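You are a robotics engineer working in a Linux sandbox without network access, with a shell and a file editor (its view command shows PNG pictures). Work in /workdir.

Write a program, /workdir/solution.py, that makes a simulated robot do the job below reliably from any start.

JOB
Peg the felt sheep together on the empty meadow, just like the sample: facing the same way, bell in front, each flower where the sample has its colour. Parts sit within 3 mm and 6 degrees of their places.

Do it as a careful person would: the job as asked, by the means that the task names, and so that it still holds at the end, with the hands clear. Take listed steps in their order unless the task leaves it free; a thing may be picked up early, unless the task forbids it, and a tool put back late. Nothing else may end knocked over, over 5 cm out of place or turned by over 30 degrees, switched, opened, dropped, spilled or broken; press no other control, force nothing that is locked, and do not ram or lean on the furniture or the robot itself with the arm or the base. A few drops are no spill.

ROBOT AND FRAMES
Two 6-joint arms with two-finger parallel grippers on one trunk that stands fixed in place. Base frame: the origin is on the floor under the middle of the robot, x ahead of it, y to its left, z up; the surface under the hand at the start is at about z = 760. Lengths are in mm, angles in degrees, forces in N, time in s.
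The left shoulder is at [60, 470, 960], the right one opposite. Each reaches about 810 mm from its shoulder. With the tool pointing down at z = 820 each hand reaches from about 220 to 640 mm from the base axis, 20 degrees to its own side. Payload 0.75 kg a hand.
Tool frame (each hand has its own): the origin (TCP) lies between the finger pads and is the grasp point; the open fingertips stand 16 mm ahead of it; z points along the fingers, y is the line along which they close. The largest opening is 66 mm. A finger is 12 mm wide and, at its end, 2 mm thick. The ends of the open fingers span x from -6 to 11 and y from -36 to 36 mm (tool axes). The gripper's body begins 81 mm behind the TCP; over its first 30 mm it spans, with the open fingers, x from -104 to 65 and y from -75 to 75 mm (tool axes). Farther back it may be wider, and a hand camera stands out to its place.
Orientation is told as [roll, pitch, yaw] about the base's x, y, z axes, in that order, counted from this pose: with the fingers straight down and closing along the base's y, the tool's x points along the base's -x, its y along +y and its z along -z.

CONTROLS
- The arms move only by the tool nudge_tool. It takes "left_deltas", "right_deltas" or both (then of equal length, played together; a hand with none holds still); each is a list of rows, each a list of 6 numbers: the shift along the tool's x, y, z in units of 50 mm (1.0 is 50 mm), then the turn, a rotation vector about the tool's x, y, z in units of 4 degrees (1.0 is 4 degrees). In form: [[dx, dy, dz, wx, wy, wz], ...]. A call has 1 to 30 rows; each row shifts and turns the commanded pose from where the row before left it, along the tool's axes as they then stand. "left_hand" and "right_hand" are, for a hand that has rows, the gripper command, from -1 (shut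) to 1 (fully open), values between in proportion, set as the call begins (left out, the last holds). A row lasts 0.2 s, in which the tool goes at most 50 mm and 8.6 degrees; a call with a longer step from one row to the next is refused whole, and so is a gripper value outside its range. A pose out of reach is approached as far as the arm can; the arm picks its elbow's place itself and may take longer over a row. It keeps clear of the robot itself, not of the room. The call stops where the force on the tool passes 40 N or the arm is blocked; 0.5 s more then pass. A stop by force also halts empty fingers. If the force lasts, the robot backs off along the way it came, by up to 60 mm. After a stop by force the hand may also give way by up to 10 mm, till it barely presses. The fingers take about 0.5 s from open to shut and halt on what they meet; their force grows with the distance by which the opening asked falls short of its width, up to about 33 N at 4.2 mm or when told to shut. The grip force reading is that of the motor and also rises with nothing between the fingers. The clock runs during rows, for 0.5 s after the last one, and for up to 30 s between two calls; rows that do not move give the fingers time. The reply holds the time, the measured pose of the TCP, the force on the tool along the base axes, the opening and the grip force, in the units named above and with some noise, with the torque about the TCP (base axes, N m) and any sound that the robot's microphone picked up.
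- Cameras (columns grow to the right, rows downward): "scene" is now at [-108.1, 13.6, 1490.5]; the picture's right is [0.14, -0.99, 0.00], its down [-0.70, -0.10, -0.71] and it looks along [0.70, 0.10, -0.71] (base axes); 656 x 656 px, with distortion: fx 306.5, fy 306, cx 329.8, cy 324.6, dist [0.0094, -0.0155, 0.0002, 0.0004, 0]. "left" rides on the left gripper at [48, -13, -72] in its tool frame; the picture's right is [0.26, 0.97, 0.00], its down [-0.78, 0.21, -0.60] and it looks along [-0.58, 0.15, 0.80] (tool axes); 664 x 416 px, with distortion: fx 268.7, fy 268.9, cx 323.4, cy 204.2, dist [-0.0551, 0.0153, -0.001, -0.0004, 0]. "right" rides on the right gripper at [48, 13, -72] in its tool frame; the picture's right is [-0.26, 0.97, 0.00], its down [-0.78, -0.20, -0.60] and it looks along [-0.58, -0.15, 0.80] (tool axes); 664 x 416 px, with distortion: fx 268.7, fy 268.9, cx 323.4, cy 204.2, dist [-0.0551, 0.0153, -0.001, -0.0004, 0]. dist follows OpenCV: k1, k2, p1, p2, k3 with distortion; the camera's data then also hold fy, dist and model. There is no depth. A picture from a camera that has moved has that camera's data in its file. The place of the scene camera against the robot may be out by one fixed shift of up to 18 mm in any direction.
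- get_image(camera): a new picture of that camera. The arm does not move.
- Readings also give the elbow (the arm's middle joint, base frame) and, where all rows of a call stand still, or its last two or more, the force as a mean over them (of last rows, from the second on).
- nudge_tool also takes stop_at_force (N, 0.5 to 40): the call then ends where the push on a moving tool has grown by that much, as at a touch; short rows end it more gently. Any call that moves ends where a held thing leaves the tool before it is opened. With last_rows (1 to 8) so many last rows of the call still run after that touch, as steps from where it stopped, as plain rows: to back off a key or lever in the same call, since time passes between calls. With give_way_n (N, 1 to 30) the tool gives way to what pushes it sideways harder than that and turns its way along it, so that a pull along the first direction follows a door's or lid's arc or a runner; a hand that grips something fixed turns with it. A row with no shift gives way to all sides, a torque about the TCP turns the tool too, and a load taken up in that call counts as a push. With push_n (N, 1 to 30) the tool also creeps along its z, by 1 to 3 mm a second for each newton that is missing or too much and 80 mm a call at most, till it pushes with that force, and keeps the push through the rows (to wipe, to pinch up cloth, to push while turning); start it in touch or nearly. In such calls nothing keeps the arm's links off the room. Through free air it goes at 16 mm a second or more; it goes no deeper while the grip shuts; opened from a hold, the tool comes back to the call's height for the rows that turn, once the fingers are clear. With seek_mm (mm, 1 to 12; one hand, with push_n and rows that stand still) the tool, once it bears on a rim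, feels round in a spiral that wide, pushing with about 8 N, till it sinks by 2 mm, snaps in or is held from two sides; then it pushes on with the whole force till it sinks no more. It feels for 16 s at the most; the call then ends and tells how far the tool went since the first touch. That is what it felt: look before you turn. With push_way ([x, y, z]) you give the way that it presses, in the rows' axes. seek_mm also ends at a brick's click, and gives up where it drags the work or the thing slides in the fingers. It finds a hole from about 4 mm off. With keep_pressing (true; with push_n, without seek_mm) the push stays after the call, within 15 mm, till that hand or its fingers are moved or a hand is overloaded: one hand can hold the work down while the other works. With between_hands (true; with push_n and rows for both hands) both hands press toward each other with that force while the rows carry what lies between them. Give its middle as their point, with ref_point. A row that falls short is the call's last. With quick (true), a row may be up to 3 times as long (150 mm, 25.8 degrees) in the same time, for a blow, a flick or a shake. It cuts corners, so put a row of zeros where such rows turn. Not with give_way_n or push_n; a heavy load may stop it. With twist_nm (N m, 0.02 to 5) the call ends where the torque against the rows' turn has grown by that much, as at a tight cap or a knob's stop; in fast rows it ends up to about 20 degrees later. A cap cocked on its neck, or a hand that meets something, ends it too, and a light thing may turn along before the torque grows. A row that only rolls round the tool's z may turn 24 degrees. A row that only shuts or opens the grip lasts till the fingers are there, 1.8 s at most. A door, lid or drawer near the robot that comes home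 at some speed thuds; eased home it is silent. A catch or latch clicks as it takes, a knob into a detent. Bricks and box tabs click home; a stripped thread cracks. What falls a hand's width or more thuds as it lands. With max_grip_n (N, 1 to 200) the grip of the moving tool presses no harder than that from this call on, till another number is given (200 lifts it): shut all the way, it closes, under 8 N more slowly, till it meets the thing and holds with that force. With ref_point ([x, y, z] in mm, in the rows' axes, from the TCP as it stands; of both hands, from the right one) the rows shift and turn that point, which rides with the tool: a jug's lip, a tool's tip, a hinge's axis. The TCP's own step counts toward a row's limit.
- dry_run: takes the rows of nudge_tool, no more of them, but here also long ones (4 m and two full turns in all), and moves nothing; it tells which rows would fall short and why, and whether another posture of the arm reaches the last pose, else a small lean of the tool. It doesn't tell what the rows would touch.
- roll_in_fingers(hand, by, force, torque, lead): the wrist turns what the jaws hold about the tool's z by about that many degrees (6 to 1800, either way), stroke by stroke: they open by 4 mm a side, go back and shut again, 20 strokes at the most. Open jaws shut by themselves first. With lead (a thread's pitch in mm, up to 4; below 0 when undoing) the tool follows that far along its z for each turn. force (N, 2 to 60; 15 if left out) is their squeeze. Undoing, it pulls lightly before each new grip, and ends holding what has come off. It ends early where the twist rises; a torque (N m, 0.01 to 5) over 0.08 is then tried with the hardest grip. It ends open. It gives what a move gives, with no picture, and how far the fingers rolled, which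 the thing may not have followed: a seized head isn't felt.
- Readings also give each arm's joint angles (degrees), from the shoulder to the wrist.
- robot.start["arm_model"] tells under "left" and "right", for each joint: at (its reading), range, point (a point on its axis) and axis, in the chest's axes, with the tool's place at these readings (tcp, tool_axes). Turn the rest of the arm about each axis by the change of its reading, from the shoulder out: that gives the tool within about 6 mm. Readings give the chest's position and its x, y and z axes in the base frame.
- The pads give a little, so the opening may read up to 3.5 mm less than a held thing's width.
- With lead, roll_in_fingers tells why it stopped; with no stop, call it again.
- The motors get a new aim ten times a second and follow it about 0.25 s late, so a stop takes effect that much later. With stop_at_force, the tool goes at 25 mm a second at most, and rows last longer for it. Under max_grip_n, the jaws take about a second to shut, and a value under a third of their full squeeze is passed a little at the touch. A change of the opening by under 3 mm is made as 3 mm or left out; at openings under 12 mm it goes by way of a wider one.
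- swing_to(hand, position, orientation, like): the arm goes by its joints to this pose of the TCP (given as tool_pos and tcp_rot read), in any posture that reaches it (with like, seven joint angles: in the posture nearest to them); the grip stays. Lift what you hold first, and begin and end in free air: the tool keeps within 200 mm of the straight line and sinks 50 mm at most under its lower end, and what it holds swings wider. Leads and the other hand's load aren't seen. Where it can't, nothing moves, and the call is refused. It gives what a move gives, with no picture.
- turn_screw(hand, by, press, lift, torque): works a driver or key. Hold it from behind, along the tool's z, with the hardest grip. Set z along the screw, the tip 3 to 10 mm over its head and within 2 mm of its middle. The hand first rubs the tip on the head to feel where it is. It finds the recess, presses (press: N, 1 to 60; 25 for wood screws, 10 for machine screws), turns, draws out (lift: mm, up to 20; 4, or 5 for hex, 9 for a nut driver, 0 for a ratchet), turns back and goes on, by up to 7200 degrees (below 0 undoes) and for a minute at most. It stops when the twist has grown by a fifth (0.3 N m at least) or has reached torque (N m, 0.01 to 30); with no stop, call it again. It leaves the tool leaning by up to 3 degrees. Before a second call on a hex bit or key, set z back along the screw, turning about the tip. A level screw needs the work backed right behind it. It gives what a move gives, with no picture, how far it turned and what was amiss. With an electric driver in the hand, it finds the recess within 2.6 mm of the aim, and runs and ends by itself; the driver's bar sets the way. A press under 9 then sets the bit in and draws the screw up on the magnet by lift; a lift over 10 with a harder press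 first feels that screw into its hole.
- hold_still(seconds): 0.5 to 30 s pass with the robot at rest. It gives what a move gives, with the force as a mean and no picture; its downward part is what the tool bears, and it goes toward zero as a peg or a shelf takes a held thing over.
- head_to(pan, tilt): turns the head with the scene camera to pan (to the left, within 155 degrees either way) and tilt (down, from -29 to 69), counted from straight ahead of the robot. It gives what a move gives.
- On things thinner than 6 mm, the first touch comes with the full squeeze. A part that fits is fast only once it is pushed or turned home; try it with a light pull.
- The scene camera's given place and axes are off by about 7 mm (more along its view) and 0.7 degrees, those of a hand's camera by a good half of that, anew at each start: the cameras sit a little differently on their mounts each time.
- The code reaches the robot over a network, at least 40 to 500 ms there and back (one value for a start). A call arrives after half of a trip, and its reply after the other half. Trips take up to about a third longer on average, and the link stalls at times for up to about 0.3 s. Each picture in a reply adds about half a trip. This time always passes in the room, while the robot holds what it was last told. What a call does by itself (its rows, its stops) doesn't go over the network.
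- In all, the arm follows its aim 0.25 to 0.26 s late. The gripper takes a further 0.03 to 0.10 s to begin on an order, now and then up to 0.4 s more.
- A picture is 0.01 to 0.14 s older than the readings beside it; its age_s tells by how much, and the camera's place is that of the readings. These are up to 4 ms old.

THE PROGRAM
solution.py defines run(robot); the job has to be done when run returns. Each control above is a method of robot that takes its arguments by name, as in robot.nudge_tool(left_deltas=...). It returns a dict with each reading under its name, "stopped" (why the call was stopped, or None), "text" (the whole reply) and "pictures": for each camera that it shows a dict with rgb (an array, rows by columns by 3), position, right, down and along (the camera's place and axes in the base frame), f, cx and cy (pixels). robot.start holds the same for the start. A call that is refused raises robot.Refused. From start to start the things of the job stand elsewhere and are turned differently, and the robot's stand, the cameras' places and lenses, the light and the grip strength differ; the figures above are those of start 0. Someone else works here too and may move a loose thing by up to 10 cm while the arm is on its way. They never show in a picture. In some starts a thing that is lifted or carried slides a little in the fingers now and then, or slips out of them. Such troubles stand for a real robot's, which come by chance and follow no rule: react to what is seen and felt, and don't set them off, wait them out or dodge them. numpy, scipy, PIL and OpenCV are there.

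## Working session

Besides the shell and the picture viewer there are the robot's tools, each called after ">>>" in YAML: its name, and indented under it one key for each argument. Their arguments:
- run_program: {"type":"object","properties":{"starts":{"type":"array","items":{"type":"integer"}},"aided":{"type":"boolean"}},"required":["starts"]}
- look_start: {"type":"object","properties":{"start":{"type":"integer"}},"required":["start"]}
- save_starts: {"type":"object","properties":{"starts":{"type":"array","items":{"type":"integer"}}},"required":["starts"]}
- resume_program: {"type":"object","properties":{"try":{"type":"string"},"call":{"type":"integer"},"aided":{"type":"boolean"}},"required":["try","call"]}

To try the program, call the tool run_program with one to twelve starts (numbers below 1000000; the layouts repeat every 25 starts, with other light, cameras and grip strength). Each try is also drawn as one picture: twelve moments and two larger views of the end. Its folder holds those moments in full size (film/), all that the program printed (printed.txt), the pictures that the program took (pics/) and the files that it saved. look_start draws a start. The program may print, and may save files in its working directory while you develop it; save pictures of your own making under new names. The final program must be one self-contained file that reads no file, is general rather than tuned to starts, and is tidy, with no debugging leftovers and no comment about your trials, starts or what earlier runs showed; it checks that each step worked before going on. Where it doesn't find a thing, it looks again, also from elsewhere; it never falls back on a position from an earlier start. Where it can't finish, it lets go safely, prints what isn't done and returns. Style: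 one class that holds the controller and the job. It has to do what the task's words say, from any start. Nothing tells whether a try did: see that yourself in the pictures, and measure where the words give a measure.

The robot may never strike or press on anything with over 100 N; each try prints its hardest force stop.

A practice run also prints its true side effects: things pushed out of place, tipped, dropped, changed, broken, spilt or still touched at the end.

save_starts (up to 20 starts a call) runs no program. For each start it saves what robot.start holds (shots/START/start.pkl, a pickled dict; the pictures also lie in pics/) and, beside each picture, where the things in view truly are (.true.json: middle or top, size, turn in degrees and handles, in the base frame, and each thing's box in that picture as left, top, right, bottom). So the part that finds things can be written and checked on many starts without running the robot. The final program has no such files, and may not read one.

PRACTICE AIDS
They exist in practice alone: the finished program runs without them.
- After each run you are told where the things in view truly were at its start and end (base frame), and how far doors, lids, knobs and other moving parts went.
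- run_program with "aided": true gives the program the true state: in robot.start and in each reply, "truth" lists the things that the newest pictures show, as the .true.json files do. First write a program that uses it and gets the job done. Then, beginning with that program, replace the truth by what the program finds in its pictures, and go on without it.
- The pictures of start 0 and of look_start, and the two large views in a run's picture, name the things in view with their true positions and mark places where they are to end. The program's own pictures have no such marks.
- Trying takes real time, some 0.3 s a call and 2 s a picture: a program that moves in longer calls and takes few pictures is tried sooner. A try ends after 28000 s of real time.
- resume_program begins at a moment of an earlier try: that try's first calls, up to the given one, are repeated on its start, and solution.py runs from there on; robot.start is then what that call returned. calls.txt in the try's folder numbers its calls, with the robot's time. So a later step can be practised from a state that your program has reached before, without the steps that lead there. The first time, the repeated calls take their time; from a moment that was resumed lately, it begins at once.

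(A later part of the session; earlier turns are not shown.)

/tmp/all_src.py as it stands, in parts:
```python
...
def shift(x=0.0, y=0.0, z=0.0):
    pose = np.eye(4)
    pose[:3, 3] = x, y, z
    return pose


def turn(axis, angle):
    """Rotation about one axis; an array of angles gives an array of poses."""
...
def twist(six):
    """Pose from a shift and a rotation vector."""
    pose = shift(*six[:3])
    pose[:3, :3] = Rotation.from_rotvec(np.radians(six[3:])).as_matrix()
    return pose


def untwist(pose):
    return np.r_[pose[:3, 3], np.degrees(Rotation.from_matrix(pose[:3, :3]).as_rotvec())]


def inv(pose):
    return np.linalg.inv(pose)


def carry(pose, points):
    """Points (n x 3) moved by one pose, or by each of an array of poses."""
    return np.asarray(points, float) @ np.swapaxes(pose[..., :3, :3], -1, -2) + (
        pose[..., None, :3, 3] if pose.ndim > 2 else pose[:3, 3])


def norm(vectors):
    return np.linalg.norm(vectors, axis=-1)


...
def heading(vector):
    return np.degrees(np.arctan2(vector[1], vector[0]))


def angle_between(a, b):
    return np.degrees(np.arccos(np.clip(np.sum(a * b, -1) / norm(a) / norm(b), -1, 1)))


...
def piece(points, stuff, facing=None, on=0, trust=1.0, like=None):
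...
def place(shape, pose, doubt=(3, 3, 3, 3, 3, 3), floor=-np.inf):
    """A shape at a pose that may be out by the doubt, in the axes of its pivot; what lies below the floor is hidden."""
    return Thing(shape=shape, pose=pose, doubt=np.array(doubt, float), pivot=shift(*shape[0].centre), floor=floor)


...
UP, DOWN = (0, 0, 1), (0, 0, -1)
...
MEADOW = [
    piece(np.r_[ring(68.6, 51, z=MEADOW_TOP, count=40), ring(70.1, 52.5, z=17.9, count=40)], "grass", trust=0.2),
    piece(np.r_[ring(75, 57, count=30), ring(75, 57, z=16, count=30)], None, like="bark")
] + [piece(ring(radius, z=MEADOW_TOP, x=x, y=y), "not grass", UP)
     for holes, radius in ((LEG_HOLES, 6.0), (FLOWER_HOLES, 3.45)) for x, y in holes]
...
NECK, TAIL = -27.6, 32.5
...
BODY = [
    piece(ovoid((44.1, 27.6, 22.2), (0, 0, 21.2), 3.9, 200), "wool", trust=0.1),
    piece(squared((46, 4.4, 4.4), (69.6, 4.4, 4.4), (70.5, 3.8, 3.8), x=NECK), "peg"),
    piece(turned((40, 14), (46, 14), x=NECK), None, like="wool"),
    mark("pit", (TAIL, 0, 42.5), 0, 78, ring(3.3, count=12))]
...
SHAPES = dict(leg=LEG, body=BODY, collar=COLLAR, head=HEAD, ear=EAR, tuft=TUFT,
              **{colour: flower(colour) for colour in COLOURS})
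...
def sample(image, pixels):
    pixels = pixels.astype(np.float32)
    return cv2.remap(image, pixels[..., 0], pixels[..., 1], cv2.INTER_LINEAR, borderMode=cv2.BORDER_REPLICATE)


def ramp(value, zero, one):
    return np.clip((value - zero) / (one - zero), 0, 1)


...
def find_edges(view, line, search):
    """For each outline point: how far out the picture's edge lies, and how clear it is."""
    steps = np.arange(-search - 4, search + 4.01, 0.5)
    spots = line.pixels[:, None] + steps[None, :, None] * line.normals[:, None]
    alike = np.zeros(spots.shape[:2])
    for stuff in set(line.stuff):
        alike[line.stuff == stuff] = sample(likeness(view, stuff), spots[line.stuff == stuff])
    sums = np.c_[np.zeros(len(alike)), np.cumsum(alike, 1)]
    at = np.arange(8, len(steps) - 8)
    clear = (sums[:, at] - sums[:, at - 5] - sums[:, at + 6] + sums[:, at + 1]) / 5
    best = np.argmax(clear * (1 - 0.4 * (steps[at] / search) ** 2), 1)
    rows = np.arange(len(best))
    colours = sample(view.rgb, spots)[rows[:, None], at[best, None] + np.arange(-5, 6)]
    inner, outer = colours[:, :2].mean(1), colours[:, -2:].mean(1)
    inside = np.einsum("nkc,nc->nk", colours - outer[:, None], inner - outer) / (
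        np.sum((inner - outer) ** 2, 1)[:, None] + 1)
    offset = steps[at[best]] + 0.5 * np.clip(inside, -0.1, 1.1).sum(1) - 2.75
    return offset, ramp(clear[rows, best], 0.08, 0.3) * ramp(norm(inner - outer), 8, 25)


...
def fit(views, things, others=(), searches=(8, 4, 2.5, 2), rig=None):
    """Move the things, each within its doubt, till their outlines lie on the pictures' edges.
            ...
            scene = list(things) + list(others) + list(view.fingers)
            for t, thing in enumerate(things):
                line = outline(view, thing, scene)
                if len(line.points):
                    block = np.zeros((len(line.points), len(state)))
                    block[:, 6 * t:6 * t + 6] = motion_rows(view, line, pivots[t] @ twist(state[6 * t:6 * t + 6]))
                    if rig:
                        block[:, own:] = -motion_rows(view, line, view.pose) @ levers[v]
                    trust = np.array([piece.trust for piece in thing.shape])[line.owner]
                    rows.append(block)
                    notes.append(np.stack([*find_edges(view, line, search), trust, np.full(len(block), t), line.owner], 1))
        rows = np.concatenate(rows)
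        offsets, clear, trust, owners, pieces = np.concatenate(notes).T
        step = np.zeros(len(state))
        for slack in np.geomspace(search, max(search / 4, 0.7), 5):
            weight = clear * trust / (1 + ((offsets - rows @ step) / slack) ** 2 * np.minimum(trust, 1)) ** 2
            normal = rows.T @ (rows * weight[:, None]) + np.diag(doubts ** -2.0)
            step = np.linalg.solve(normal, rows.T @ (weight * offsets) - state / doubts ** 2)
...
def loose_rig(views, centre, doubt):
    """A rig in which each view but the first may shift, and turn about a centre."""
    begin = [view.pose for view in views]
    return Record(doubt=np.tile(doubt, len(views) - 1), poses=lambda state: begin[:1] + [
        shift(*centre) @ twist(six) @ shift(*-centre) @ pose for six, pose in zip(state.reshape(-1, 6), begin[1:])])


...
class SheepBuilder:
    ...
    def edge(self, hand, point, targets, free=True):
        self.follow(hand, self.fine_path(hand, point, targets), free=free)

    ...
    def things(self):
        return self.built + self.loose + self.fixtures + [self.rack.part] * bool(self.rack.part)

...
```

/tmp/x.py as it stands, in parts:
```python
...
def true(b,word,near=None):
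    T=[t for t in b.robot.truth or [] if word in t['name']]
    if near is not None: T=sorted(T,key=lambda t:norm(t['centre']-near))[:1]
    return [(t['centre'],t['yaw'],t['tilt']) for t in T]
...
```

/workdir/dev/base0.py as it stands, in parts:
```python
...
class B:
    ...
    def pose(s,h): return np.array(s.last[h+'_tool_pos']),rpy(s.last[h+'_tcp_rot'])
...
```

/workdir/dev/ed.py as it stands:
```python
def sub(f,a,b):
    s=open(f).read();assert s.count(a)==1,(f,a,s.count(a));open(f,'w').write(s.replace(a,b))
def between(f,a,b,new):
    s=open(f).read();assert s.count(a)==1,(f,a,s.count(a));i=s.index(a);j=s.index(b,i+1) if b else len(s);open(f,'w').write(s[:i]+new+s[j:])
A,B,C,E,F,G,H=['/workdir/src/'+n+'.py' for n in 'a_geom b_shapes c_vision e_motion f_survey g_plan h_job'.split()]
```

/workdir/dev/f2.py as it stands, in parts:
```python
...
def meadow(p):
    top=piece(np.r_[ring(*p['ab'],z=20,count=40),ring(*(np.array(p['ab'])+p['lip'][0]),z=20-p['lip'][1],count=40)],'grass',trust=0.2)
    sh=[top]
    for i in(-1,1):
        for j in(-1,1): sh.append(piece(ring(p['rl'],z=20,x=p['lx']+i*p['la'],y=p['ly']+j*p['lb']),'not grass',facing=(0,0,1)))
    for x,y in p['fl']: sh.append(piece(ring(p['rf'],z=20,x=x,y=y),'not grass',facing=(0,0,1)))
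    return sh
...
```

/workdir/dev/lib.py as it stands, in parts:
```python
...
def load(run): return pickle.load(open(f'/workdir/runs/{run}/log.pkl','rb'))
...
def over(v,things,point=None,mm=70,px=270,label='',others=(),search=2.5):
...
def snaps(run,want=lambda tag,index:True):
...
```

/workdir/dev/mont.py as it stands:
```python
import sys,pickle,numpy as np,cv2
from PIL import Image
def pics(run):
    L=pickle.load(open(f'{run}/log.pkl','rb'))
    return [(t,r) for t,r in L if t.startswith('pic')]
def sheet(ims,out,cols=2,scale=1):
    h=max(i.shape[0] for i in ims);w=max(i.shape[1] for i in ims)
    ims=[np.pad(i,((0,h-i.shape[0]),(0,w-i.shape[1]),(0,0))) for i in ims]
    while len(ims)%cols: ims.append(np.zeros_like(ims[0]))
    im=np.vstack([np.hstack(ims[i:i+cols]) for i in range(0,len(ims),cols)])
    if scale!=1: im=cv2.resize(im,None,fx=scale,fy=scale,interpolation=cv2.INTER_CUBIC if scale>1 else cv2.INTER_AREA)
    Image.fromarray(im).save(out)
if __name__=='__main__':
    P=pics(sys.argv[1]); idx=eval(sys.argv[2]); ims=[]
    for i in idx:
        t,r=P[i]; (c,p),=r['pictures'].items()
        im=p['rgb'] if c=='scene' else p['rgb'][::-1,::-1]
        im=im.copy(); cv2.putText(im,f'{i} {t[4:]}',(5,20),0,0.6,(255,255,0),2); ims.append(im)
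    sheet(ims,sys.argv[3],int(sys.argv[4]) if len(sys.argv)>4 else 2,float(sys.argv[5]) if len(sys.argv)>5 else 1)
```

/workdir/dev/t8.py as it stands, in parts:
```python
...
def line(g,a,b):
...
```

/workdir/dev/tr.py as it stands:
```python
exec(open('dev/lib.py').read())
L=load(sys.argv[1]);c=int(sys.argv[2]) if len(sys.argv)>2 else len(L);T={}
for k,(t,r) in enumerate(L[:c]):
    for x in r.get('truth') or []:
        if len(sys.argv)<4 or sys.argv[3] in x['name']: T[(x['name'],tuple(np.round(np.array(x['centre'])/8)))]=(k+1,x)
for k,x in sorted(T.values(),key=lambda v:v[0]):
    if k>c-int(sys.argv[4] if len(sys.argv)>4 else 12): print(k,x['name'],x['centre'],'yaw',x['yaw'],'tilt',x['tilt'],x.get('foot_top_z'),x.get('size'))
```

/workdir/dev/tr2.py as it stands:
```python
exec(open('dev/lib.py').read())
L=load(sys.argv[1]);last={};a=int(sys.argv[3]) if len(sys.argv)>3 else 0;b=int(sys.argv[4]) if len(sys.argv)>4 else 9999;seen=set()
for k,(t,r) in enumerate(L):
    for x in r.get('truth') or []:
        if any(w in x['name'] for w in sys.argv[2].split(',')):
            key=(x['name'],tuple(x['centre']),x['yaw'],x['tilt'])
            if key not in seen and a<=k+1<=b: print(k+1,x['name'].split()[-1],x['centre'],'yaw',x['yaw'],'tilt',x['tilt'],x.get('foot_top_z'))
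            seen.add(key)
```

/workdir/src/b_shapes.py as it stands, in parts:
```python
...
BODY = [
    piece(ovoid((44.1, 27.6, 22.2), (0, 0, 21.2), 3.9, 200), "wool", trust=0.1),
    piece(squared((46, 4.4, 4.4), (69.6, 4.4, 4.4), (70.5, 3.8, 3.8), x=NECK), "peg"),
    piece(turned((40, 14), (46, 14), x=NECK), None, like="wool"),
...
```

```bash
cd /workdir && cat > dev/s1.py <<'EOF'
exec(open('dev/lib.py').read())
from scipy.optimize import minimize
for kind in ('ear','head','collar','tuft','pink','body'):
    sh=[p for p in SHAPES[kind] if p.solid];P=np.concatenate([p.points for p in sh])
    g=np.random.default_rng(0).uniform(P.min(0),P.max(0),(200000,3));ins=np.any([(g@p.planes[:,:3].T+p.planes[:,3]).max(1)<0 for p in sh],0);c=g[ins].mean(0)
    # height of the com over the table for each 'up' direction; descend
    k=np.arange(6000)+.5;z=1-2*k/6000;U=np.c_[np.sqrt(1-z*z)*np.cos(2.39996*k),np.sqrt(1-z*z)*np.sin(2.39996*k),z]
    h=-((P-c)@U.T).min(0);D=U@U.T>np.cos(np.radians(12));nxt=np.where(D,h[None],1e9).argmin(1);e=np.arange(6000)
    for _ in range(60): e=nxt[e]
    print(kind,'com',c.round(1))
    for u,n in sorted(zip(*np.unique(e,return_counts=True)),key=lambda x:-x[1])[:9]:
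        up=U[u];roll=np.degrees(np.arcsin(up[1]));pitch=np.degrees(np.arctan2(-up[0],up[2]))
        print(f'   share {n/60:.0f}% pitch {pitch:.0f} roll {roll:.0f} tilt {np.degrees(np.arccos(up[2])):.0f} h {h[u]:.1f}',(turn('x',roll)@turn('y',pitch))[2,:3]-up)
EOF
python3 dev/s1.py; python3 dev/tr2.py 019_start2 ear 514 720 | cut -c1-120; sed -n '/c514. SEAT/,/c551. SEAT/p;/c573. SEAT/,/c650. SEAT/p' runs/019_start2/notes.txt | cut -c1-250
```

```text
ear com [ 0.  10.3 13.3]
   share 41% pitch 179 roll -1 tilt 179 h 6.1 [0. 0. 0.]
   share 26% pitch -74 roll 0 tilt 74 h 7.4 [ 0.  0. -0.]
   share 25% pitch 72 roll 0 tilt 72 h 7.4 [0. 0. 0.]
   share 9% pitch 1 roll -26 tilt 26 h 8.4 [0. 0. 0.]
head com [ 1.9 -0.  15.7]
   share 22% pitch -87 roll -81 tilt 89 h 18.0 [-0.  0. -0.]
   share 20% pitch -48 roll 78 tilt 82 h 18.0 [0. 0. 0.]
   share 19% pitch -0 roll 1 tilt 1 h 16.0 [-0.  0. -0.]
   share 10% pitch -15 roll -68 tilt 69 h 18.1 [-0. -0. -0.]
   share 9% pitch -161 roll 50 tilt 127 h 18.4 [-0.  0.  0.]
   share 7% pitch -7 roll 64 tilt 64 h 18.1 [0. 0. 0.]
   share 6% pitch -167 roll -27 tilt 150 h 18.8 [0. 0. 0.]
   share 3% pitch 178 roll 8 tilt 172 h 19.1 [ 0.  0. -0.]
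   share 2% pitch -170 roll -6 tilt 168 h 19.0 [-0.  0. -0.]
collar com [-0.8 -0.   4.4]
   share 41% pitch 179 roll -1 tilt 179 h 4.6 [0. 0. 0.]
   share 41% pitch -0 roll 1 tilt 1 h 4.6 [-0.  0. -0.]
   share 3% pitch -90 roll 64 tilt 90 h 14.6 [-0.  0. -0.]
   share 3% pitch -89 roll -61 tilt 90 h 14.6 [ 0.  0. -0.]
   share 1% pitch 93 roll -82 tilt 90 h 15.1 [0. 0. 0.]
   share 1% pitch -87 roll -81 tilt 89 h 14.8 [-0.  0. -0.]
   share 1% pitch -84 roll 81 tilt 89 h 14.8 [-0.  0.  0.]
   share 1% pitch 90 roll 64 tilt 90 h 15.3 [0. 0. 0.]
   share 1% pitch 89 roll -46 tilt 89 h 15.5 [ 0.  0. -0.]
tuft com [-0.  -0.  18.7]
   share 8% pitch -3 roll 70 tilt 70 h 9.2 [-0.  0. -0.]
   share 7% pitch -61 roll -45 tilt 70 h 9.3 [0. 0. 0.]
   share 7% pitch 66 roll 27 tilt 69 h 9.3 [ 0.  0. -0.]
   share 7% pitch -69 roll 8 tilt 70 h 9.3 [ 0.  0. -0.]
   share 7% pitch -39 roll -62 tilt 69 h 9.2 [0. 0. 0.]
   share 7% pitch -68 roll -18 tilt 69 h 9.2 [ 0.  0. -0.]
   share 7% pitch 67 roll -22 tilt 69 h 9.2 [ 0.  0. -0.]
   share 7% pitch 62 roll -43 tilt 70 h 9.3 [ 0.  0. -0.]
   share 7% pitch 70 roll 6 tilt 70 h 9.3 [0. 0. 0.]
pink com [ 0.  -0.  31.9]
   share 14% pitch 76 roll -26 tilt 78 h 9.6 [ 0.  0. -0.]
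   share 14% pitch -75 roll 28 tilt 77 h 9.7 [0. 0. 0.]
   share 14% pitch -7 roll -77 tilt 77 h 9.7 [0. 0. 0.]
   share 14% pitch 76 roll 30 tilt 78 h 9.6 [-0.  0. -0.]
   share 13% pitch -4 roll 78 tilt 78 h 9.5 [0. 0. 0.]
   share 13% pitch -76 roll -28 tilt 78 h 9.7 [0. 0. 0.]
   share 11% pitch 176 roll 8 tilt 171 h 10.9 [0. 0. 0.]
   share 7% pitch -170 roll -6 tilt 168 h 11.0 [-0.  0. -0.]
body com [-0.7 -0.1 21.9]
   share 30% pitch -0 roll 1 tilt 1 h 23.2 [-0.  0. -0.]
   share 27% pitch 139 roll -89 tilt 91 h 28.1 [0. 0. 0.]
   share 27% pitch -176 roll 88 tilt 92 h 27.8 [ 0.  0. -0.]
   share 9% pitch 154 roll -3 tilt 153 h 33.4 [-0.  0.  0.]
   share 5% pitch -90 roll -1 tilt 90 h 43.8 [ 0.  0. -0.]
   share 2% pitch 91 roll 0 tilt 91 h 45.2 [ 0.  0. -0.]
523 ear [355.0, -92.0, 765.0] yaw 129.0 tilt 32 [747.0, 782.0]
524 ear [356.0, -90.0, 782.0] yaw 129.0 tilt 33 [764.0, 799.0]
525 ear [357.0, -90.0, 800.0] yaw 129.0 tilt 34 [782.0, 817.0]
527 ear [376.0, -79.0, 766.0] yaw 63.0 tilt 72 [755.0, 777.0]
579 ear [377.0, -78.0, 768.0] yaw 53.0 tilt 60 [756.0, 780.0]
580 ear [378.0, -78.0, 769.0] yaw 50.0 tilt 53 [756.0, 782.0]
581 ear [377.0, -79.0, 769.0] yaw 50.0 tilt 53 [756.0, 782.0]
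582 ear [372.0, -83.0, 766.0] yaw 53.0 tilt 72 [755.0, 777.0]
585 ear [380.0, -89.0, 771.0] yaw -165.0 tilt 160 [759.0, 783.0]
586 ear [377.0, -91.0, 779.0] yaw -165.0 tilt 159 [766.0, 791.0]
587 ear [373.0, -94.0, 785.0] yaw -165.0 tilt 158 [773.0, 797.0]
588 ear [373.0, -95.0, 786.0] yaw -165.0 tilt 158 [773.0, 798.0]
589 ear [454.0, -49.0, 973.0] yaw 136.0 tilt 135 [954.0, 992.0]
590 ear [606.0, -56.0, 977.0] yaw -16.0 tilt 128 [962.0, 992.0]
591 ear [607.0, -57.0, 936.0] yaw -14.0 tilt 131 [921.0, 951.0]
592 ear [609.0, -55.0, 924.0] yaw -15.0 tilt 130 [909.0, 939.0]
593 ear [609.0, -55.0, 923.0] yaw -15.0 tilt 130 [908.0, 938.0]
597 ear [606.0, -55.0, 917.0] yaw -14.0 tilt 132 [902.0, 932.0]
598 ear [611.0, -56.0, 922.0] yaw -15.0 tilt 131 [907.0, 937.0]
599 ear [611.0, -56.0, 922.0] yaw -14.0 tilt 131 [907.0, 937.0]
601 ear [610.0, -56.0, 921.0] yaw -15.0 tilt 131 [906.0, 936.0]
602 ear [612.0, -57.0, 914.0] yaw -14.0 tilt 131 [899.0, 928.0]
603 ear [611.0, -55.0, 913.0] yaw -15.0 tilt 131 [899.0, 928.0]
606 ear [610.0, -57.0, 911.0] yaw -14.0 tilt 131 [896.0, 926.0]
607 ear [706.0, -104.0, 770.0] yaw -67.0 tilt 180 [760.0, 780.0]
658 ear [299.0, -39.0, 764.0] yaw 4.0 tilt 31 [747.0, 781.0]
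659 ear [300.0, -36.0, 779.0] yaw 4.0 tilt 31 [762.0, 796.0]
660 ear [301.0, -34.0, 796.0] yaw 4.0 tilt 31 [779.0, 813.0]
662 ear [394.0, -59.0, 836.0] yaw -108.0 tilt 29 [820.0, 852.0]
663 ear [412.0, -85.0, 786.0] yaw -144.0 tilt 31 [769.0, 803.0]
664 ear [410.0, -85.0, 765.0] yaw -144.0 tilt 31 [748.0, 782.0]
665 ear [412.0, -83.0, 764.0] yaw -144.0 tilt 32 [746.0, 781.0]
666 ear [412.0, -83.0, 764.0] yaw -144.0 tilt 31 [746.0, 781.0]
682 ear [411.0, -83.0, 764.0] yaw -144.0 tilt 31 [747.0, 781.0]
683 ear [410.0, -83.0, 776.0] yaw -144.0 tilt 31 [759.0, 793.0]
684 ear [409.0, -85.0, 792.0] yaw -144.0 tilt 31 [775.0, 809.0]
686 ear [621.0, -60.0, 927.0] yaw -139.0 tilt 1 [917.0, 937.0]
687 ear [616.0, -64.0, 908.0] yaw -139.0 tilt 1 [898.0, 918.0]
688 ear [616.0, -64.0, 909.0] yaw -139.0 tilt 1 [899.0, 919.0]
692 ear [615.0, -64.0, 911.0] yaw -138.0 tilt 2 [900.0, 921.0]
693 ear [616.0, -64.0, 910.0] yaw -137.0 tilt 2 [900.0, 920.0]
695 ear [615.0, -63.0, 906.0] yaw -138.0 tilt 3 [895.0, 917.0]
696 ear [615.0, -64.0, 901.0] yaw -138.0 tilt 3 [890.0, 911.0]
697 ear [616.0, -63.0, 901.0] yaw -138.0 tilt 4 [890.0, 912.0]
700 ear [616.0, -63.0, 900.0] yaw -138.0 tilt 4 [889.0, 911.0]
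701 ear [616.0, -64.0, 896.0] yaw -138.0 tilt 11 [883.0, 909.0]
[t1117 c514] SEAT ear 12 try 1
[t1117 c514]  pick ear right lean 39/47 w 18.7 cost 4.2  [360. -85. 759.]
  spot r 0.57 m 0.75 n 119 [ 3.3  3.3  4.7  0.3 -3.6  0.1]
  spot r 0.53 m 0.69 n 137 [-1.1  0.4  0.5 -1.6 -1.3  1.9]
   edge [ 0.2  0.2 -0.1] dz -2.0 F [0.0, -0.3, -0.6]
[t1145 c523]   grip 15.2 6.4 F [0.9, 1.3, -0.4] q [ 70.  36. 115. -95.  39. 144.]
  hold [-0.3  0.2  0.1  5.7 -0.2 -0.4] 15.2
  onward 6.8 (array([438., -36., 763.]), False)
   STOPPED 527 stopped in row 9 (right hand): the held thing left the tool; the commanded pose is now the measured one
TROUBLE the right arm was stopped: stopped in row 9 (right hand): the held thing left the tool; the commanded pose is now the measured one
the right arm was stopped: stopped in row 9 (right hand): the held thing left the tool; the commanded pose is now the measured one; looking again
[t1154 c527] LETGO {'left': (66.0, False), 'right': (0.0, True)}
[t1224 c551] STOCK #########.##... [('tuft', 0.38), ('ear', 0.34)] missing []
[t1224 c551] SEAT tuft 9 try 2
[t1301 c573] SEAT ear 12 try 2
[t1301 c573]  pick ear right lean 40/22 w 21.2 cost 6.0  [387. -88. 758.]
  spot r 0.22 m 0.34 n 88 [-0.2  1.1 -0.6  2.2  2.  -4. ]
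  spot r 0.21 m 0.30 n 115 [-1.6  0.1 -1.2  0.6  0.5 -1.3]
   edge [1.7 0.9 2.8] dz -2.0 F [0.7, -0.5, 4.9]
   edge [1.5 0.9 2.8] dz 0.0 F [3.4, 2.3, 5.3]
   edge [1.7 1.  2.8] dz 0.0 F [2.5, 3.1, 6.1]
[t1334 c585]   grip 14.6 7.4 F [3.0, 4.6, 3.7] q [ 57.  50.  67. -14.  73. -43.]
  hold [ 0.2 -0.1 -0.   0.   0.7 -1.1] 14.5
  onward 2.1 None
  view 1.9
[t1368 c596]   meas m 0.10 n 85 seat [ 0.1 -0.2  1.9  0.3  0.3  0.1] hand [-0.6 -0.4 -0.9  0.   1.3 -0.6] rel [ 0.3 -1.1  5.1 -0.3  0.9  1. ]
[t1374 c600]   meas m 0.11 n 80 seat [0.  0.2 0.2 0.2 0.2 0.1] hand [-0.  -0.1 -0.1  0.5  1.6 -1. ] rel [ 0.4  1.   3.9 -0.2  0.7  1.8]
   edge [-1.  -0.3  1.2] dz 0.0 F [-2.4, -1.9, -0.2]
   RUB ear (2.5, 4.0) calls 1 [-0.2  0.  -4.6] F [0.6, -0.1, -1.0] sag [ 0.1 -1.1 -1.   0.1 -0.1  0.1]
[t1380 c605]   meas m 0.15 n 73 seat [-0.3 -0.4 -0.4 -0.2  0.1  0. ] hand [ 0.4 -0.2  0.1 -0.2  1.2 -0.2] rel [-0.6 -0.8 -4.1 -1.4  1.4  2.1]
   edge [-0.5 -0.7  0.5] dz -2.1 F [-0.5, -1.4, -0.1]
[t1392 c612]   meas m 0.03 n 94 seat [0.  0.  0.6 0.1 0.2 0.1] rel [0.7 0.2 0.1 0.2 0.2 0.5]
  DONE ear [0.7 0.6] m 0.03
TROUBLE the ear part does not sit well
the ear part does not sit well; looking again
[t1392 c612] LETGO {'left': (66.0, False), 'right': (66.0, False)}
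[t1530 c650] STOCK ############... [('ear', 0.41)] missing []
[t1530 c650] SEAT ear 12 try 3
```

```bash
cd /workdir && cp -r src /tmp/src_019 && cat > dev/b2.py <<'EOF'
exec(open('dev/lib.py').read())
rng=np.random.default_rng(0)
for run in ('019_start0','019_start11','019_start2','019_start6'):
    L=load(run);pics=[r for t,r in L if t.startswith('pic')]
    for s in snaps(run,lambda t,i:t=='meas body'):
        tr=[x for k in (0,1) for x in pics[s.views[k].index].get('truth') or [] if 'body' in x['name']][0]
        me=[x for k in (0,1) for x in pics[s.views[k].index].get('truth') or [] if 'meadow' in x['name']][0]
        part=s.things[1];rest=[t for t in s.things if t is not part];meadow=[t for t in rest if len(t.shape)==len(MEADOW)][0]
        old=part.pose;out=[]
        off=np.array(tr['centre'])-me['centre']
        yaw=heading(meadow.pose[:2,0])+tr['yaw']-me['yaw']
        for k in range(3):
            P=shift(*(carry(meadow.pose,[0,0,10])+off))@turn('z',yaw)@shift(0,0,-35)
            if tr['tilt']>6: P=old
            t=place(BODY,P@shift(0,0,24)@twist(rng.normal(size=6)*[1,.5,1,1,2,1])@shift(0,0,-24),[1.5,0.7,1.5,3,6,3]);t.pivot=shift(0,0,24)@turn('y',180)
            V=[Record(**vars(v)) for v in s.views]
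            fit(V,[t],rest,(8,5,3,2),loose_rig(V,s.point,(.5,.5,.5,.1,.1,.1)))
            out.append(np.r_[untwist(inv(P)@t.pose),t.match].round(1))
        print(run,s.views[0].index,'true tilt',tr['tilt'],'old',angle_between(old[:3,2],UP).round(1),*out)
EOF
python3 dev/b2.py
python3 - <<'EOF'
exec(open('/workdir/dev/ed.py').read())
sub(C,'''    sums = np.c_[np.zeros(len(alike)), np.cumsum(alike, 1)]
    at = np.arange(8, len(steps) - 8)
    clear = (sums[:, at] - sums[:, at - 5] - sums[:, at + 6] + sums[:, at + 1]) / 5
    best = np.argmax(clear * (1 - 0.4 * (steps[at] / search) ** 2), 1)
    rows = np.arange(len(best))
    colours = sample(view.rgb, spots)[rows[:, None], at[best, None] + np.arange(-5, 6)]
''','''    colours, at = sample(view.rgb, spots), np.arange(8, len(steps) - 8)
    clear, contrast = (sum(values[:, at - k] - values[:, at + k] for k in range(1, 6)) / 5 for values in (alike, colours))
    woolly = line.stuff == "wool"
    clear[woolly] = np.maximum(clear[woolly], 0.3 * ramp(norm(contrast[woolly]), 15, 80))
    best = np.argmax(clear * (1 - 0.4 * (steps[at] / search) ** 2), 1)
    rows = np.arange(len(best))
    colours = colours[rows[:, None], at[best, None] + np.arange(-5, 6)]
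''')
sub(C,'''    """For each outline point: how far out the picture's edge lies, and how clear it is."""''','''    """For each outline point: how far out the picture's edge lies, and how clear it is.

    Wool takes on the colour of what is round it, so any change of colour may be its edge."""''')
sub(C,'''                    trust = np.array([piece.trust for piece in thing.shape])[line.owner]
''','''                    nearness = ramp(norm(line.points - view.pose[:3, 3]), 160, 70)
                    trust = np.array([piece.trust for piece in thing.shape])[line.owner] ** (1 + nearness)
''')
EOF
echo; python3 dev/b2.py
```

```text
019_start0 131 true tilt 1 old 0.2 [ 0.   0.4  0.2  0.  -0.2 -1.1  0.6] [ 1.3  0.8  0.1  0.2 -0.6 -0.8  0.6] [-0.3  0.1  0.2 -0.2 -0.  -1.2  0.6]
019_start0 133 true tilt 1 old 0.6 [ 0.5 -0.8 -0.3  0.1 -0.5 -1.   0.6] [ 0.6 -0.9 -0.3 -0.1 -0.5 -1.   0.6] [-0.3 -0.9 -0.2 -0.1 -0.2 -1.   0.6]
019_start0 135 true tilt 1 old 0.7 [-1.  -1.3  0.1 -0.3 -0.1 -1.   0.6] [-0.6 -1.  -0.1 -0.4  0.1 -0.6  0.6] [-0.  -1.1  0.  -0.3 -0.4 -1.   0.6]
019_start11 131 true tilt 1 old 12.1 [-5.3  0.3 -3.4 -3.6  9.9  4.   0.4] [ 1.8 -0.2  0.2  0.7 -2.3 -2.   0.4] [ 0.4  1.1 -1.8 -2.7  6.9  1.3  0.4]
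019_start11 133 true tilt 13 old 0.6 [ 0.8  0.4  0.4  0.2 -1.   0.4  0.4] [-0.6  1.6 -0.3  0.5 -1.1  2.8  0.5] [-1.   1.2 -0.6  0.3 -0.7  2.5  0.5]
019_start11 135 true tilt 5 old 8.6 [-3.4  0.3 -1.4 -3.6  6.6  2.9  0.4] [ 0.7 -0.4 -1.2 -0.1 -3.2 -1.3  0.5] [ 1.8 -0.7 -0.5 -0.  -3.5 -2.6  0.4]
019_start2 116 true tilt 3 old 1.2 [ 2.9 -0.7  0.4 -1.2 -5.4 -0.8  0.6] [-1.6 -0.6  3.  -1.1  0.1 -0.6  0.6] [ 3.4 -0.9  0.6 -1.3 -5.6 -0.9  0.6]
019_start2 118 true tilt 4 old 0.6 [ 4.  -0.4  0.1 -0.6 -6.4 -0.3  0.7] [ 0.9  0.4  1.1  0.2 -3.4 -0.3  0.6] [ 1.6  0.2 -0.  -0.2 -4.7 -0.2  0.6]
019_start2 120 true tilt 5 old 1.7 [-1.1 -0.1  0.1 -0.9  1.5 -0.9  0.7] [-1.1  0.   0.1 -0.8  1.5 -1.   0.7] [-1.2 -0.1  0.  -1.   1.5 -0.9  0.7]
019_start2 122 true tilt 3 old 0.7 [ 0.5 -0.1  0.3 -1.  -0.4 -1.6  0.6] [ 0.8  0.2  0.4 -0.6 -0.5 -1.7  0.6] [ 0.5 -0.   0.3 -0.9 -0.4 -1.6  0.6]
019_start2 124 true tilt 1 old 2.6 [ 1.5 -0.8  0.2 -0.8 -2.5 -1.4  0.6] [ 1.3 -0.1  0.1 -0.1 -2.4 -1.5  0.6] [ 1.5 -0.4  0.2 -0.4 -2.6 -1.5  0.6]
019_start6 108 true tilt 3 old 0.6 [ 0.4  0.2  0.   0.2  0.4 -1.   0.5] [ 0.7 -0.3  0.1 -0.4  0.3 -0.9  0.5] [ 0.3  1.1  0.   1.4  0.5 -1.1  0.5]
019_start6 110 true tilt 2 old 0.4 [ 1.5  0.1  0.1 -0.4 -0.8 -0.9  0.5] [ 1.   0.6 -0.   0.1 -0.5 -1.   0.5] [ 1.4 -0.3  0.1 -0.9 -0.7 -0.8  0.5]
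019_start6 112 true tilt 2 old 1.6 [ 1.  -0.1  0.4 -0.2 -1.1 -0.   0.5] [ 1.5  0.2  0.6  0.2 -1.4 -0.2  0.5] [ 0.8  1.3  0.4  1.4 -1.1 -0.3  0.6]

019_start0 131 true tilt 1 old 0.2 [-0.4  0.1  0.2 -0.2  0.  -1.1  0.7] [ 0.1  0.4  0.2 -0.  -0.2 -1.1  0.7] [-0.8  0.   0.2 -0.2  0.2 -1.2  0.7]
019_start0 133 true tilt 1 old 0.6 [-0.7 -1.1 -0.1 -0.1  0.1 -1.1  0.7] [-0.5 -1.2 -0.2 -0.3 -0.  -1.   0.7] [-1.1 -1.3 -0.1 -0.3  0.2 -1.2  0.7]
019_start0 135 true tilt 1 old 0.7 [-1.4 -1.3  0.1 -0.3  0.1 -1.1  0.7] [-1.6 -0.9 -0.3 -0.4  0.7 -0.2  0.7] [-1.  -1.2  0.1 -0.2 -0.  -1.1  0.7]
019_start11 131 true tilt 1 old 12.1 [-2.3  1.  -2.5 -2.9  7.7  3.4  0.6] [-0.5 -0.4 -0.8  0.1 -1.  -0.6  0.7] [ 0.2  1.3 -1.8 -2.7  6.7  1.8  0.6]
019_start11 133 true tilt 13 old 0.6 [ 2.1  1.3  1.   0.8 -2.9  1.3  0.7] [ 0.8  1.8  0.3  0.7 -2.4  2.6  0.7] [ 0.7  2.   0.3  0.8 -2.9  3.3  0.7]
019_start11 135 true tilt 5 old 8.6 [-2.8  0.4 -1.2 -3.5  6.8  2.4  0.6] [ 1.7 -0.  -0.8  0.1 -4.4 -1.   0.7] [ 2.1 -0.2 -0.5  0.2 -4.5 -1.6  0.7]
019_start2 116 true tilt 3 old 1.2 [ 2.4 -0.3  0.3 -0.9 -5.2 -0.8  0.8] [-1.8 -0.3  3.  -0.8  0.2 -0.6  0.6] [ 3.1 -0.5  0.5 -1.  -5.5 -0.9  0.8]
019_start2 118 true tilt 4 old 0.6 [ 3.4 -0.  -0.1 -0.3 -6.1 -0.3  0.8] [-2.2  1.   2.8  0.8  0.4 -0.2  0.6] [ 1.4  0.3 -0.  -0.1 -4.5 -0.1  0.7]
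019_start2 120 true tilt 5 old 1.7 [-1.3  0.  -0.  -0.8  1.6 -0.9  0.8] [-1.4  0.2 -0.  -0.6  1.6 -1.   0.8] [-1.3  0.   0.  -0.8  1.6 -0.9  0.8]
019_start2 122 true tilt 3 old 0.7 [ 0.2  0.1  0.2 -0.8 -0.2 -1.6  0.8] [ 0.4  0.4  0.2 -0.5 -0.3 -1.7  0.8] [ 0.2  0.2  0.2 -0.7 -0.2 -1.6  0.8]
019_start2 124 true tilt 1 old 2.6 [ 1.2 -0.6  0.1 -0.6 -2.3 -1.4  0.8] [ 0.8  0.  -0.1 -0.  -2.1 -1.5  0.8] [ 1.2 -0.3  0.1 -0.3 -2.4 -1.5  0.8]
019_start6 108 true tilt 3 old 0.6 [-1.2  0.9 -0.3  0.8  1.1 -0.8  0.7] [-0.7  0.2 -0.2  0.1  0.9 -0.7  0.7] [-1.3  1.6 -0.3  1.6  1.2 -0.8  0.7]
019_start6 110 true tilt 2 old 0.4 [-0.4  0.9 -0.4  0.2  0.  -0.8  0.7] [-0.6  1.2 -0.4  0.6  0.1 -0.8  0.7] [-0.5  0.2 -0.4 -0.6  0.1 -0.6  0.7]
019_start6 112 true tilt 2 old 1.6 [-0.4  0.4  0.1  0.2 -0.6  0.1  0.6] [ 0.3  0.9  0.3  0.8 -0.8 -0.1  0.7] [-0.5  2.   0.1  2.1 -0.5 -0.2  0.6]
```

```bash
cd /workdir && cat > dev/b3.py <<'EOF'
exec(open('dev/lib.py').read())
ims=[]
for run,idx in (('019_start11',131),('019_start2',116)):
    s=snaps(run,lambda t,i:t=='meas body' and i==idx)[0]
    for v in s.views: ims.append(over(v,s.things,s.point+[0,0,25],150,600,f'{run} {v.index}',s.others,4))
sheet(ims,'v_a.png',2)
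EOF
python3 dev/b3.py
```

```text
(no output)
```

View /workdir/v_a.png

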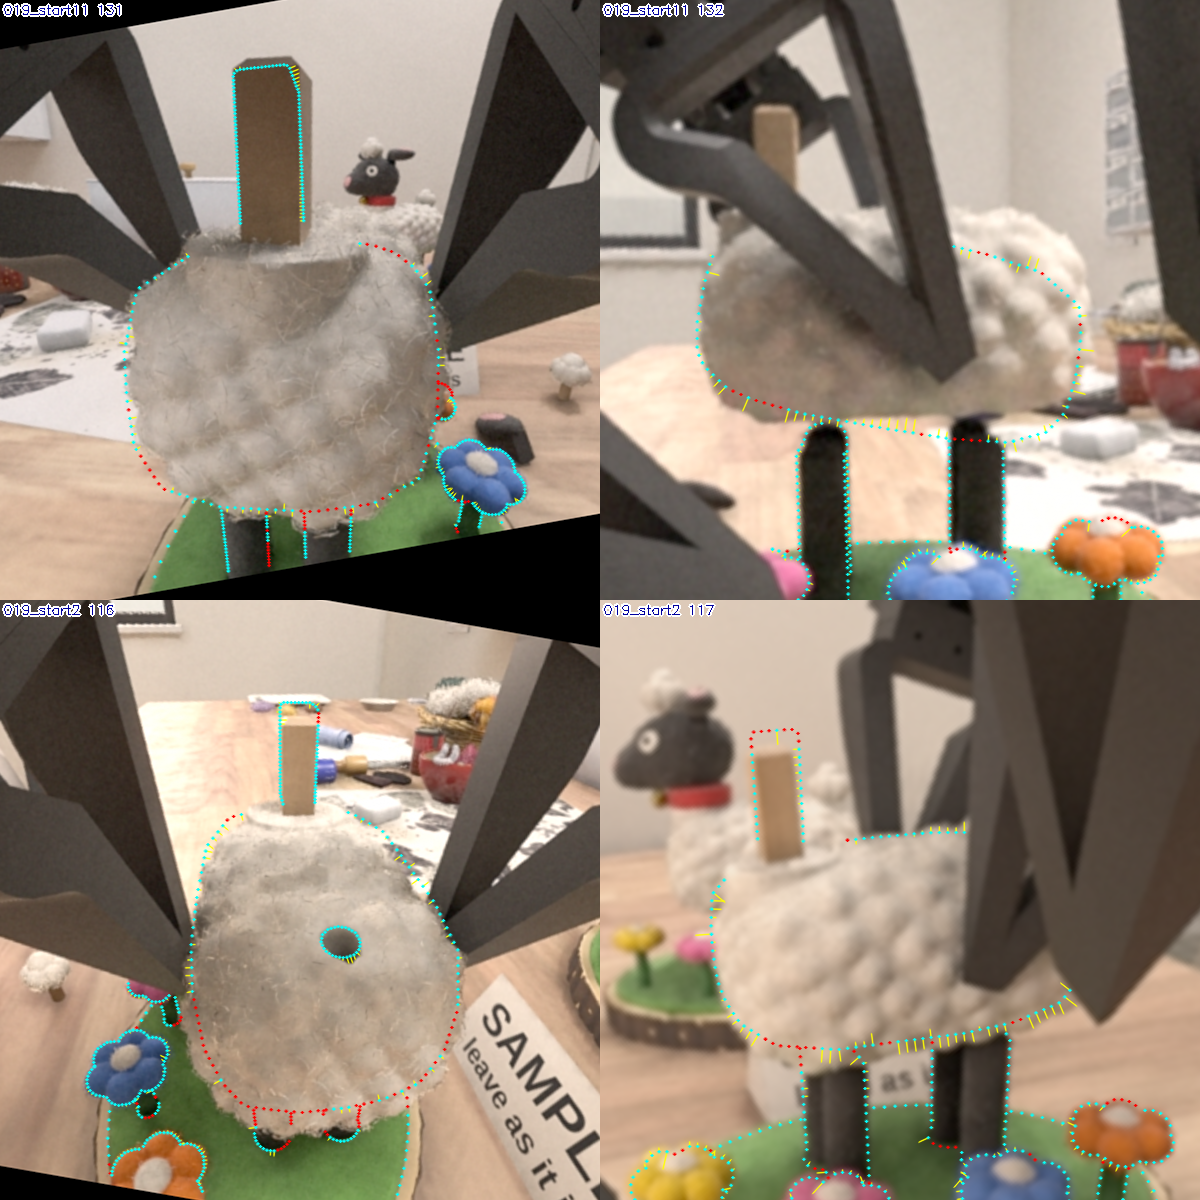

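```bash
cd /workdir && python3 - <<'EOF'
exec(open('/workdir/dev/ed.py').read())
sub(B,'''x=NECK), "peg"),''','''x=NECK), "peg", trust=0.25),''')
sub(B,'''"wool", trust=0.1),''','''"wool", trust=0.15),''')
EOF
sed -i 's/(8,5,3,2),loose/(12,8,5,3,2),loose/' dev/b2.py; python3 dev/b2.py; sed -i 's/\[1.5,0.7,1.5,3,6,3\]/[1,0.5,1,1.5,3,1.5]/' dev/b2.py; echo; python3 dev/b2.py
```

```text
019_start0 131 true tilt 1 old 0.2 [-0.4 -0.3  0.3 -0.8  0.1 -0.9  0.7] [ 0.4  0.1  0.2 -0.5 -0.3 -0.8  0.7] [-0.8 -0.6  0.3 -1.   0.2 -1.   0.7]
019_start0 133 true tilt 1 old 0.6 [-0.5 -0.3 -0.1  0.7 -0.  -1.4  0.7] [-0.5 -0.7 -0.1  0.3  0.  -1.2  0.7] [-1.1 -0.8  0.   0.2  0.4 -1.3  0.7]
019_start0 135 true tilt 1 old 0.7 [-1.2 -0.9  0.1  0.1  0.  -1.3  0.8] [-0.8 -0.9  0.1  0.1 -0.1 -1.3  0.8] [-0.8 -0.7  0.1  0.3 -0.2 -1.3  0.8]
019_start11 131 true tilt 1 old 12.1 [-1.7 -0.2 -1.4 -0.5  0.3  0.8  0.7] [-0.8 -0.6 -0.8  0.  -1.  -0.7  0.7] [-0.8  0.1 -1.4 -1.3  1.6  1.2  0.7]
019_start11 133 true tilt 13 old 0.6 [ 1.9  0.6  1.   0.4 -3.5  0.9  0.8] [ 0.1  1.5 -0.   0.8 -1.9  2.1  0.8] [-0.3  1.1 -0.2  0.5 -1.8  2.1  0.8]
019_start11 135 true tilt 5 old 8.6 [ 1.3 -0.4 -1.1 -1.5 -3.7  1.1  0.8] [ 1.5 -0.9 -1.  -1.2 -4.3 -0.2  0.8] [ 1.8 -1.1 -0.8 -1.  -5.  -0.7  0.8]
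019_start2 116 true tilt 3 old 1.2 [ 2.7 -0.8  0.5 -1.4 -5.3 -0.8  0.8] [ 2.9 -1.   0.7 -1.6 -5.2 -0.7  0.8] [ 3.4 -0.9  0.7 -1.4 -5.6 -0.9  0.8]
019_start2 118 true tilt 4 old 0.6 [ 3.6 -0.6  0.1 -0.9 -6.1 -0.2  0.8] [ 3.8 -0.2  0.1 -0.5 -6.2 -0.3  0.8] [ 3.2 -0.1  0.  -0.4 -5.9 -0.3  0.8]
019_start2 120 true tilt 5 old 1.7 [-1.3 -0.5  0.1 -1.4  1.6 -0.7  0.8] [-1.3 -0.4  0.1 -1.3  1.7 -0.7  0.8] [-1.3 -0.5  0.1 -1.4  1.6 -0.7  0.8]
019_start2 122 true tilt 3 old 0.7 [ 0.  -0.6  0.3 -1.7  0.1 -1.3  0.8] [ 0.2 -0.3  0.3 -1.3 -0.  -1.4  0.8] [ 0.1 -0.5  0.2 -1.6 -0.  -1.3  0.8]
019_start2 124 true tilt 1 old 2.6 [ 1.3 -1.3  0.2 -1.4 -2.3 -1.2  0.8] [ 1.1 -0.3  0.1 -0.3 -2.2 -1.4  0.8] [ 1.4 -0.7  0.2 -0.8 -2.4 -1.3  0.8]
019_start6 108 true tilt 3 old 0.6 [-1.   0.1 -0.3 -0.   1.1 -0.5  0.7] [-0.5 -0.4 -0.1 -0.4  0.9 -0.4  0.8] [-0.9  0.8 -0.3  0.8  1.  -0.7  0.7]
019_start6 110 true tilt 2 old 0.4 [ 0.1  0.  -0.2 -0.6 -0.1 -0.4  0.7] [-0.4  0.4 -0.3 -0.2  0.1 -0.4  0.7] [-0.2 -0.6 -0.2 -1.2  0.  -0.1  0.7]
019_start6 112 true tilt 2 old 1.6 [ 0.4 -0.5  0.2 -0.6 -0.9  0.5  0.7] [ 1.1 -0.1  0.5 -0.1 -1.2  0.2  0.7] [ 0.1  1.2  0.2  1.2 -0.8 -0.   0.7]

019_start0 131 true tilt 1 old 0.2 [-0.3 -0.2  0.3 -0.7  0.1 -0.9  0.7] [ 0.5 -0.   0.2 -0.6 -0.3 -0.7  0.7] [-1.  -0.5  0.2 -0.9  0.3 -1.   0.7]
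019_start0 133 true tilt 1 old 0.6 [-0.1  0.1 -0.2  1.1 -0.2 -1.4  0.8] [-0.2 -0.5 -0.2  0.4 -0.1 -1.2  0.7] [-1.1 -0.5  0.   0.5  0.4 -1.4  0.7]
019_start0 135 true tilt 1 old 0.7 [-1.  -0.6  0.1  0.4 -0.1 -1.3  0.8] [-0.4 -0.6  0.1  0.3 -0.2 -1.2  0.8] [-0.2 -0.5  0.1  0.4 -0.3 -1.2  0.8]
019_start11 131 true tilt 1 old 12.1 [-0.9  0.2 -0.8  0.6 -1.5  0.2  0.7] [-0.4 -0.5 -0.6  0.1 -1.5 -0.5  0.7] [ 0.2  0.2 -0.7 -0.4 -0.4  0.5  0.7]
019_start11 133 true tilt 13 old 0.6 [ 1.8  0.1  0.9  0.1 -3.   0.5  0.8] [ 0.3  1.   0.1  0.6 -1.3  1.2  0.8] [-0.2  0.9 -0.1  0.6 -1.8  1.7  0.8]
019_start11 135 true tilt 5 old 8.6 [ 1.1 -0.1 -1.1 -1.2 -3.2  1.   0.7] [ 1.2 -0.9 -1.1 -1.4 -3.7  0.1  0.8] [ 1.8 -1.  -0.8 -1.1 -4.8 -0.4  0.8]
019_start2 116 true tilt 3 old 1.2 [ 1.4 -0.2  0.2 -0.9 -4.6 -0.7  0.8] [ 2.4 -0.7  0.8 -1.2 -4.7 -0.7  0.8] [ 3.1 -0.6  0.6 -1.1 -5.4 -0.9  0.8]
019_start2 118 true tilt 4 old 0.6 [ 2.7 -0.3 -0.1 -0.8 -5.6 -0.1  0.8] [ 3.1  0.3  0.   0.1 -5.8 -0.3  0.8] [ 1.5  0.4 -0.2 -0.  -4.8 -0.2  0.8]
019_start2 120 true tilt 5 old 1.7 [-1.2 -0.5  0.  -1.3  1.6 -0.7  0.8] [-1.2 -0.2  0.1 -1.1  1.6 -0.8  0.8] [-1.2 -0.7  0.1 -1.6  1.6 -0.6  0.8]
019_start2 122 true tilt 3 old 0.7 [-0.  -0.5  0.3 -1.5  0.1 -1.3  0.8] [ 0.5 -0.1  0.4 -1.  -0.2 -1.5  0.8] [ 0.1 -0.3  0.1 -1.3 -0.  -1.3  0.8]
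019_start2 124 true tilt 1 old 2.6 [ 1.1 -1.1  0.1 -1.2 -2.1 -1.2  0.8] [ 0.8  0.2 -0.   0.2 -2.1 -1.5  0.8] [ 1.5 -0.2  0.2 -0.2 -2.4 -1.5  0.8]
019_start6 108 true tilt 3 old 0.6 [-1.   0.1 -0.3 -0.   1.1 -0.4  0.7] [-0.3 -0.6 -0.1 -0.7  0.8 -0.3  0.8] [-1.   1.1 -0.3  1.1  1.1 -0.8  0.7]
019_start6 110 true tilt 2 old 0.4 [ 0.1  0.4 -0.2 -0.1 -0.1 -0.5  0.7] [-0.6  0.6 -0.3  0.1  0.2 -0.4  0.7] [-0.6 -0.8 -0.3 -1.5  0.2  0.   0.7]
019_start6 112 true tilt 2 old 1.6 [-0.1 -0.6  0.1 -0.8 -0.7  0.6  0.7] [ 1.1 -0.2  0.5 -0.2 -1.2  0.3  0.7] [-0.3  1.2  0.1  1.1 -0.6  0.   0.7]
```

View /workdir/runs/019_start0/film.png

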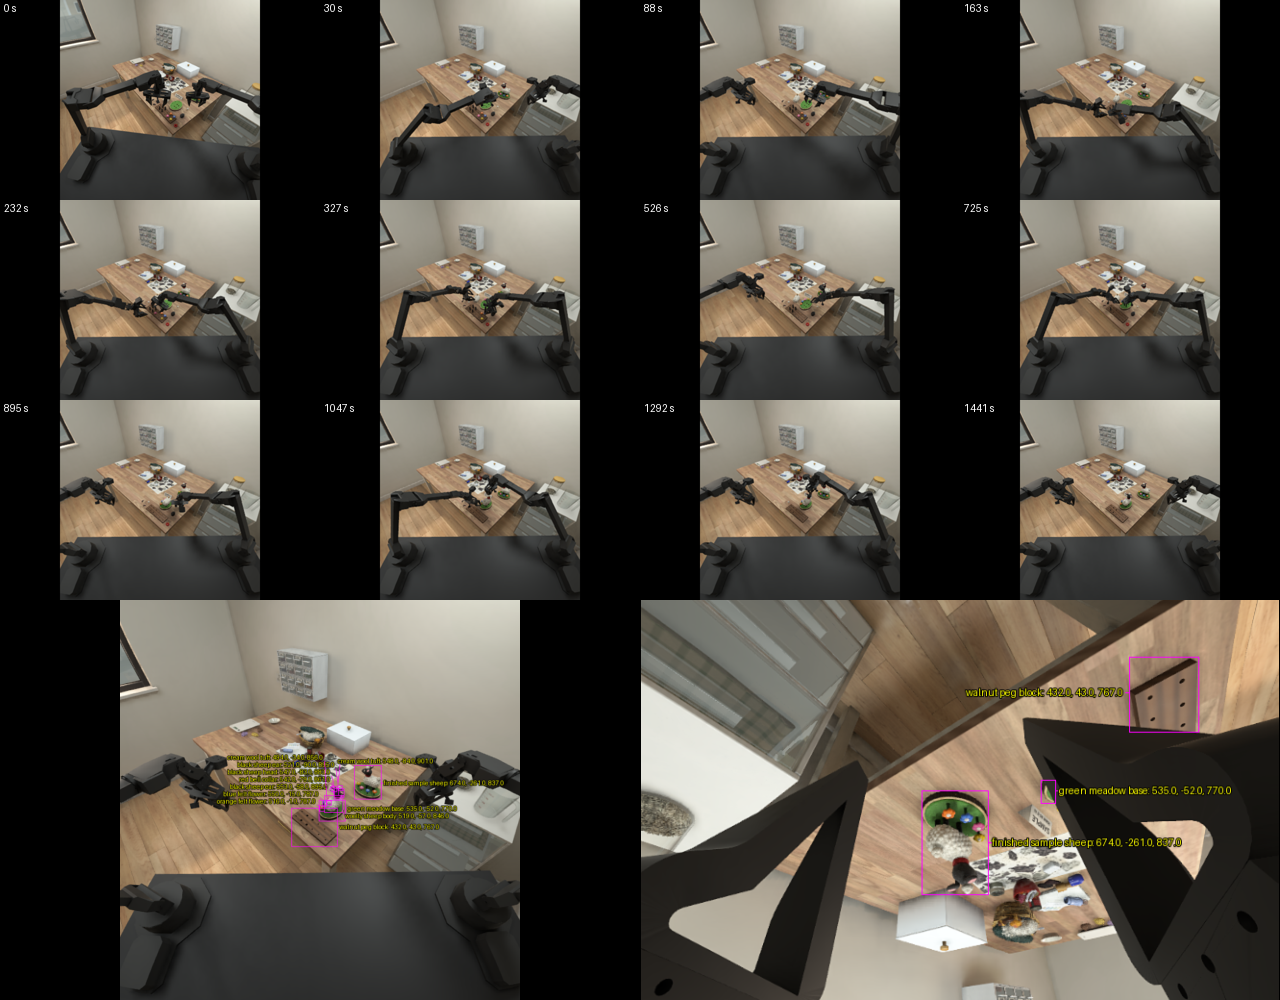

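```bash
cd /workdir && python3 dev/tr.py 019_start0 9999 "" 60 | cut -c1-170 | sort -k2,4 | tail -40; python3 -c "
import json
d=json.load(open('shots/0/pics/000_scene.true.json'));print(d.keys());print([ (k,v) for k,v in d.items() if k!='things'])
for t in d['things']:
    if 'ear' in t['name'] or 'meadow' in t['name']: print(t)"
```

```text
dict_keys(['time_s', 'things'])
[('time_s', 0.0)]
{'name': 'green meadow base', 'centre': [534.0, -56.0, 770.0], 'size': [150.0, 114.0, 20.0], 'yaw': 136.0, 'tilt': 0, 'foot_top_z': [760.0, 780.0], 'box': [358, 329, 403, 365]}
{'name': 'black sheep ear', 'centre': [525.0, 167.0, 764.0], 'size': [16.0, 30.0, 20.0], 'yaw': -151.0, 'tilt': 31, 'foot_top_z': [746.0, 781.0], 'box': [305, 339, 315, 345]}
{'name': 'black sheep ear', 'centre': [590.0, 193.0, 764.0], 'size': [16.0, 30.0, 20.0], 'yaw': -115.0, 'tilt': 31, 'foot_top_z': [746.0, 781.0], 'box': [302, 324, 309, 331]}
```

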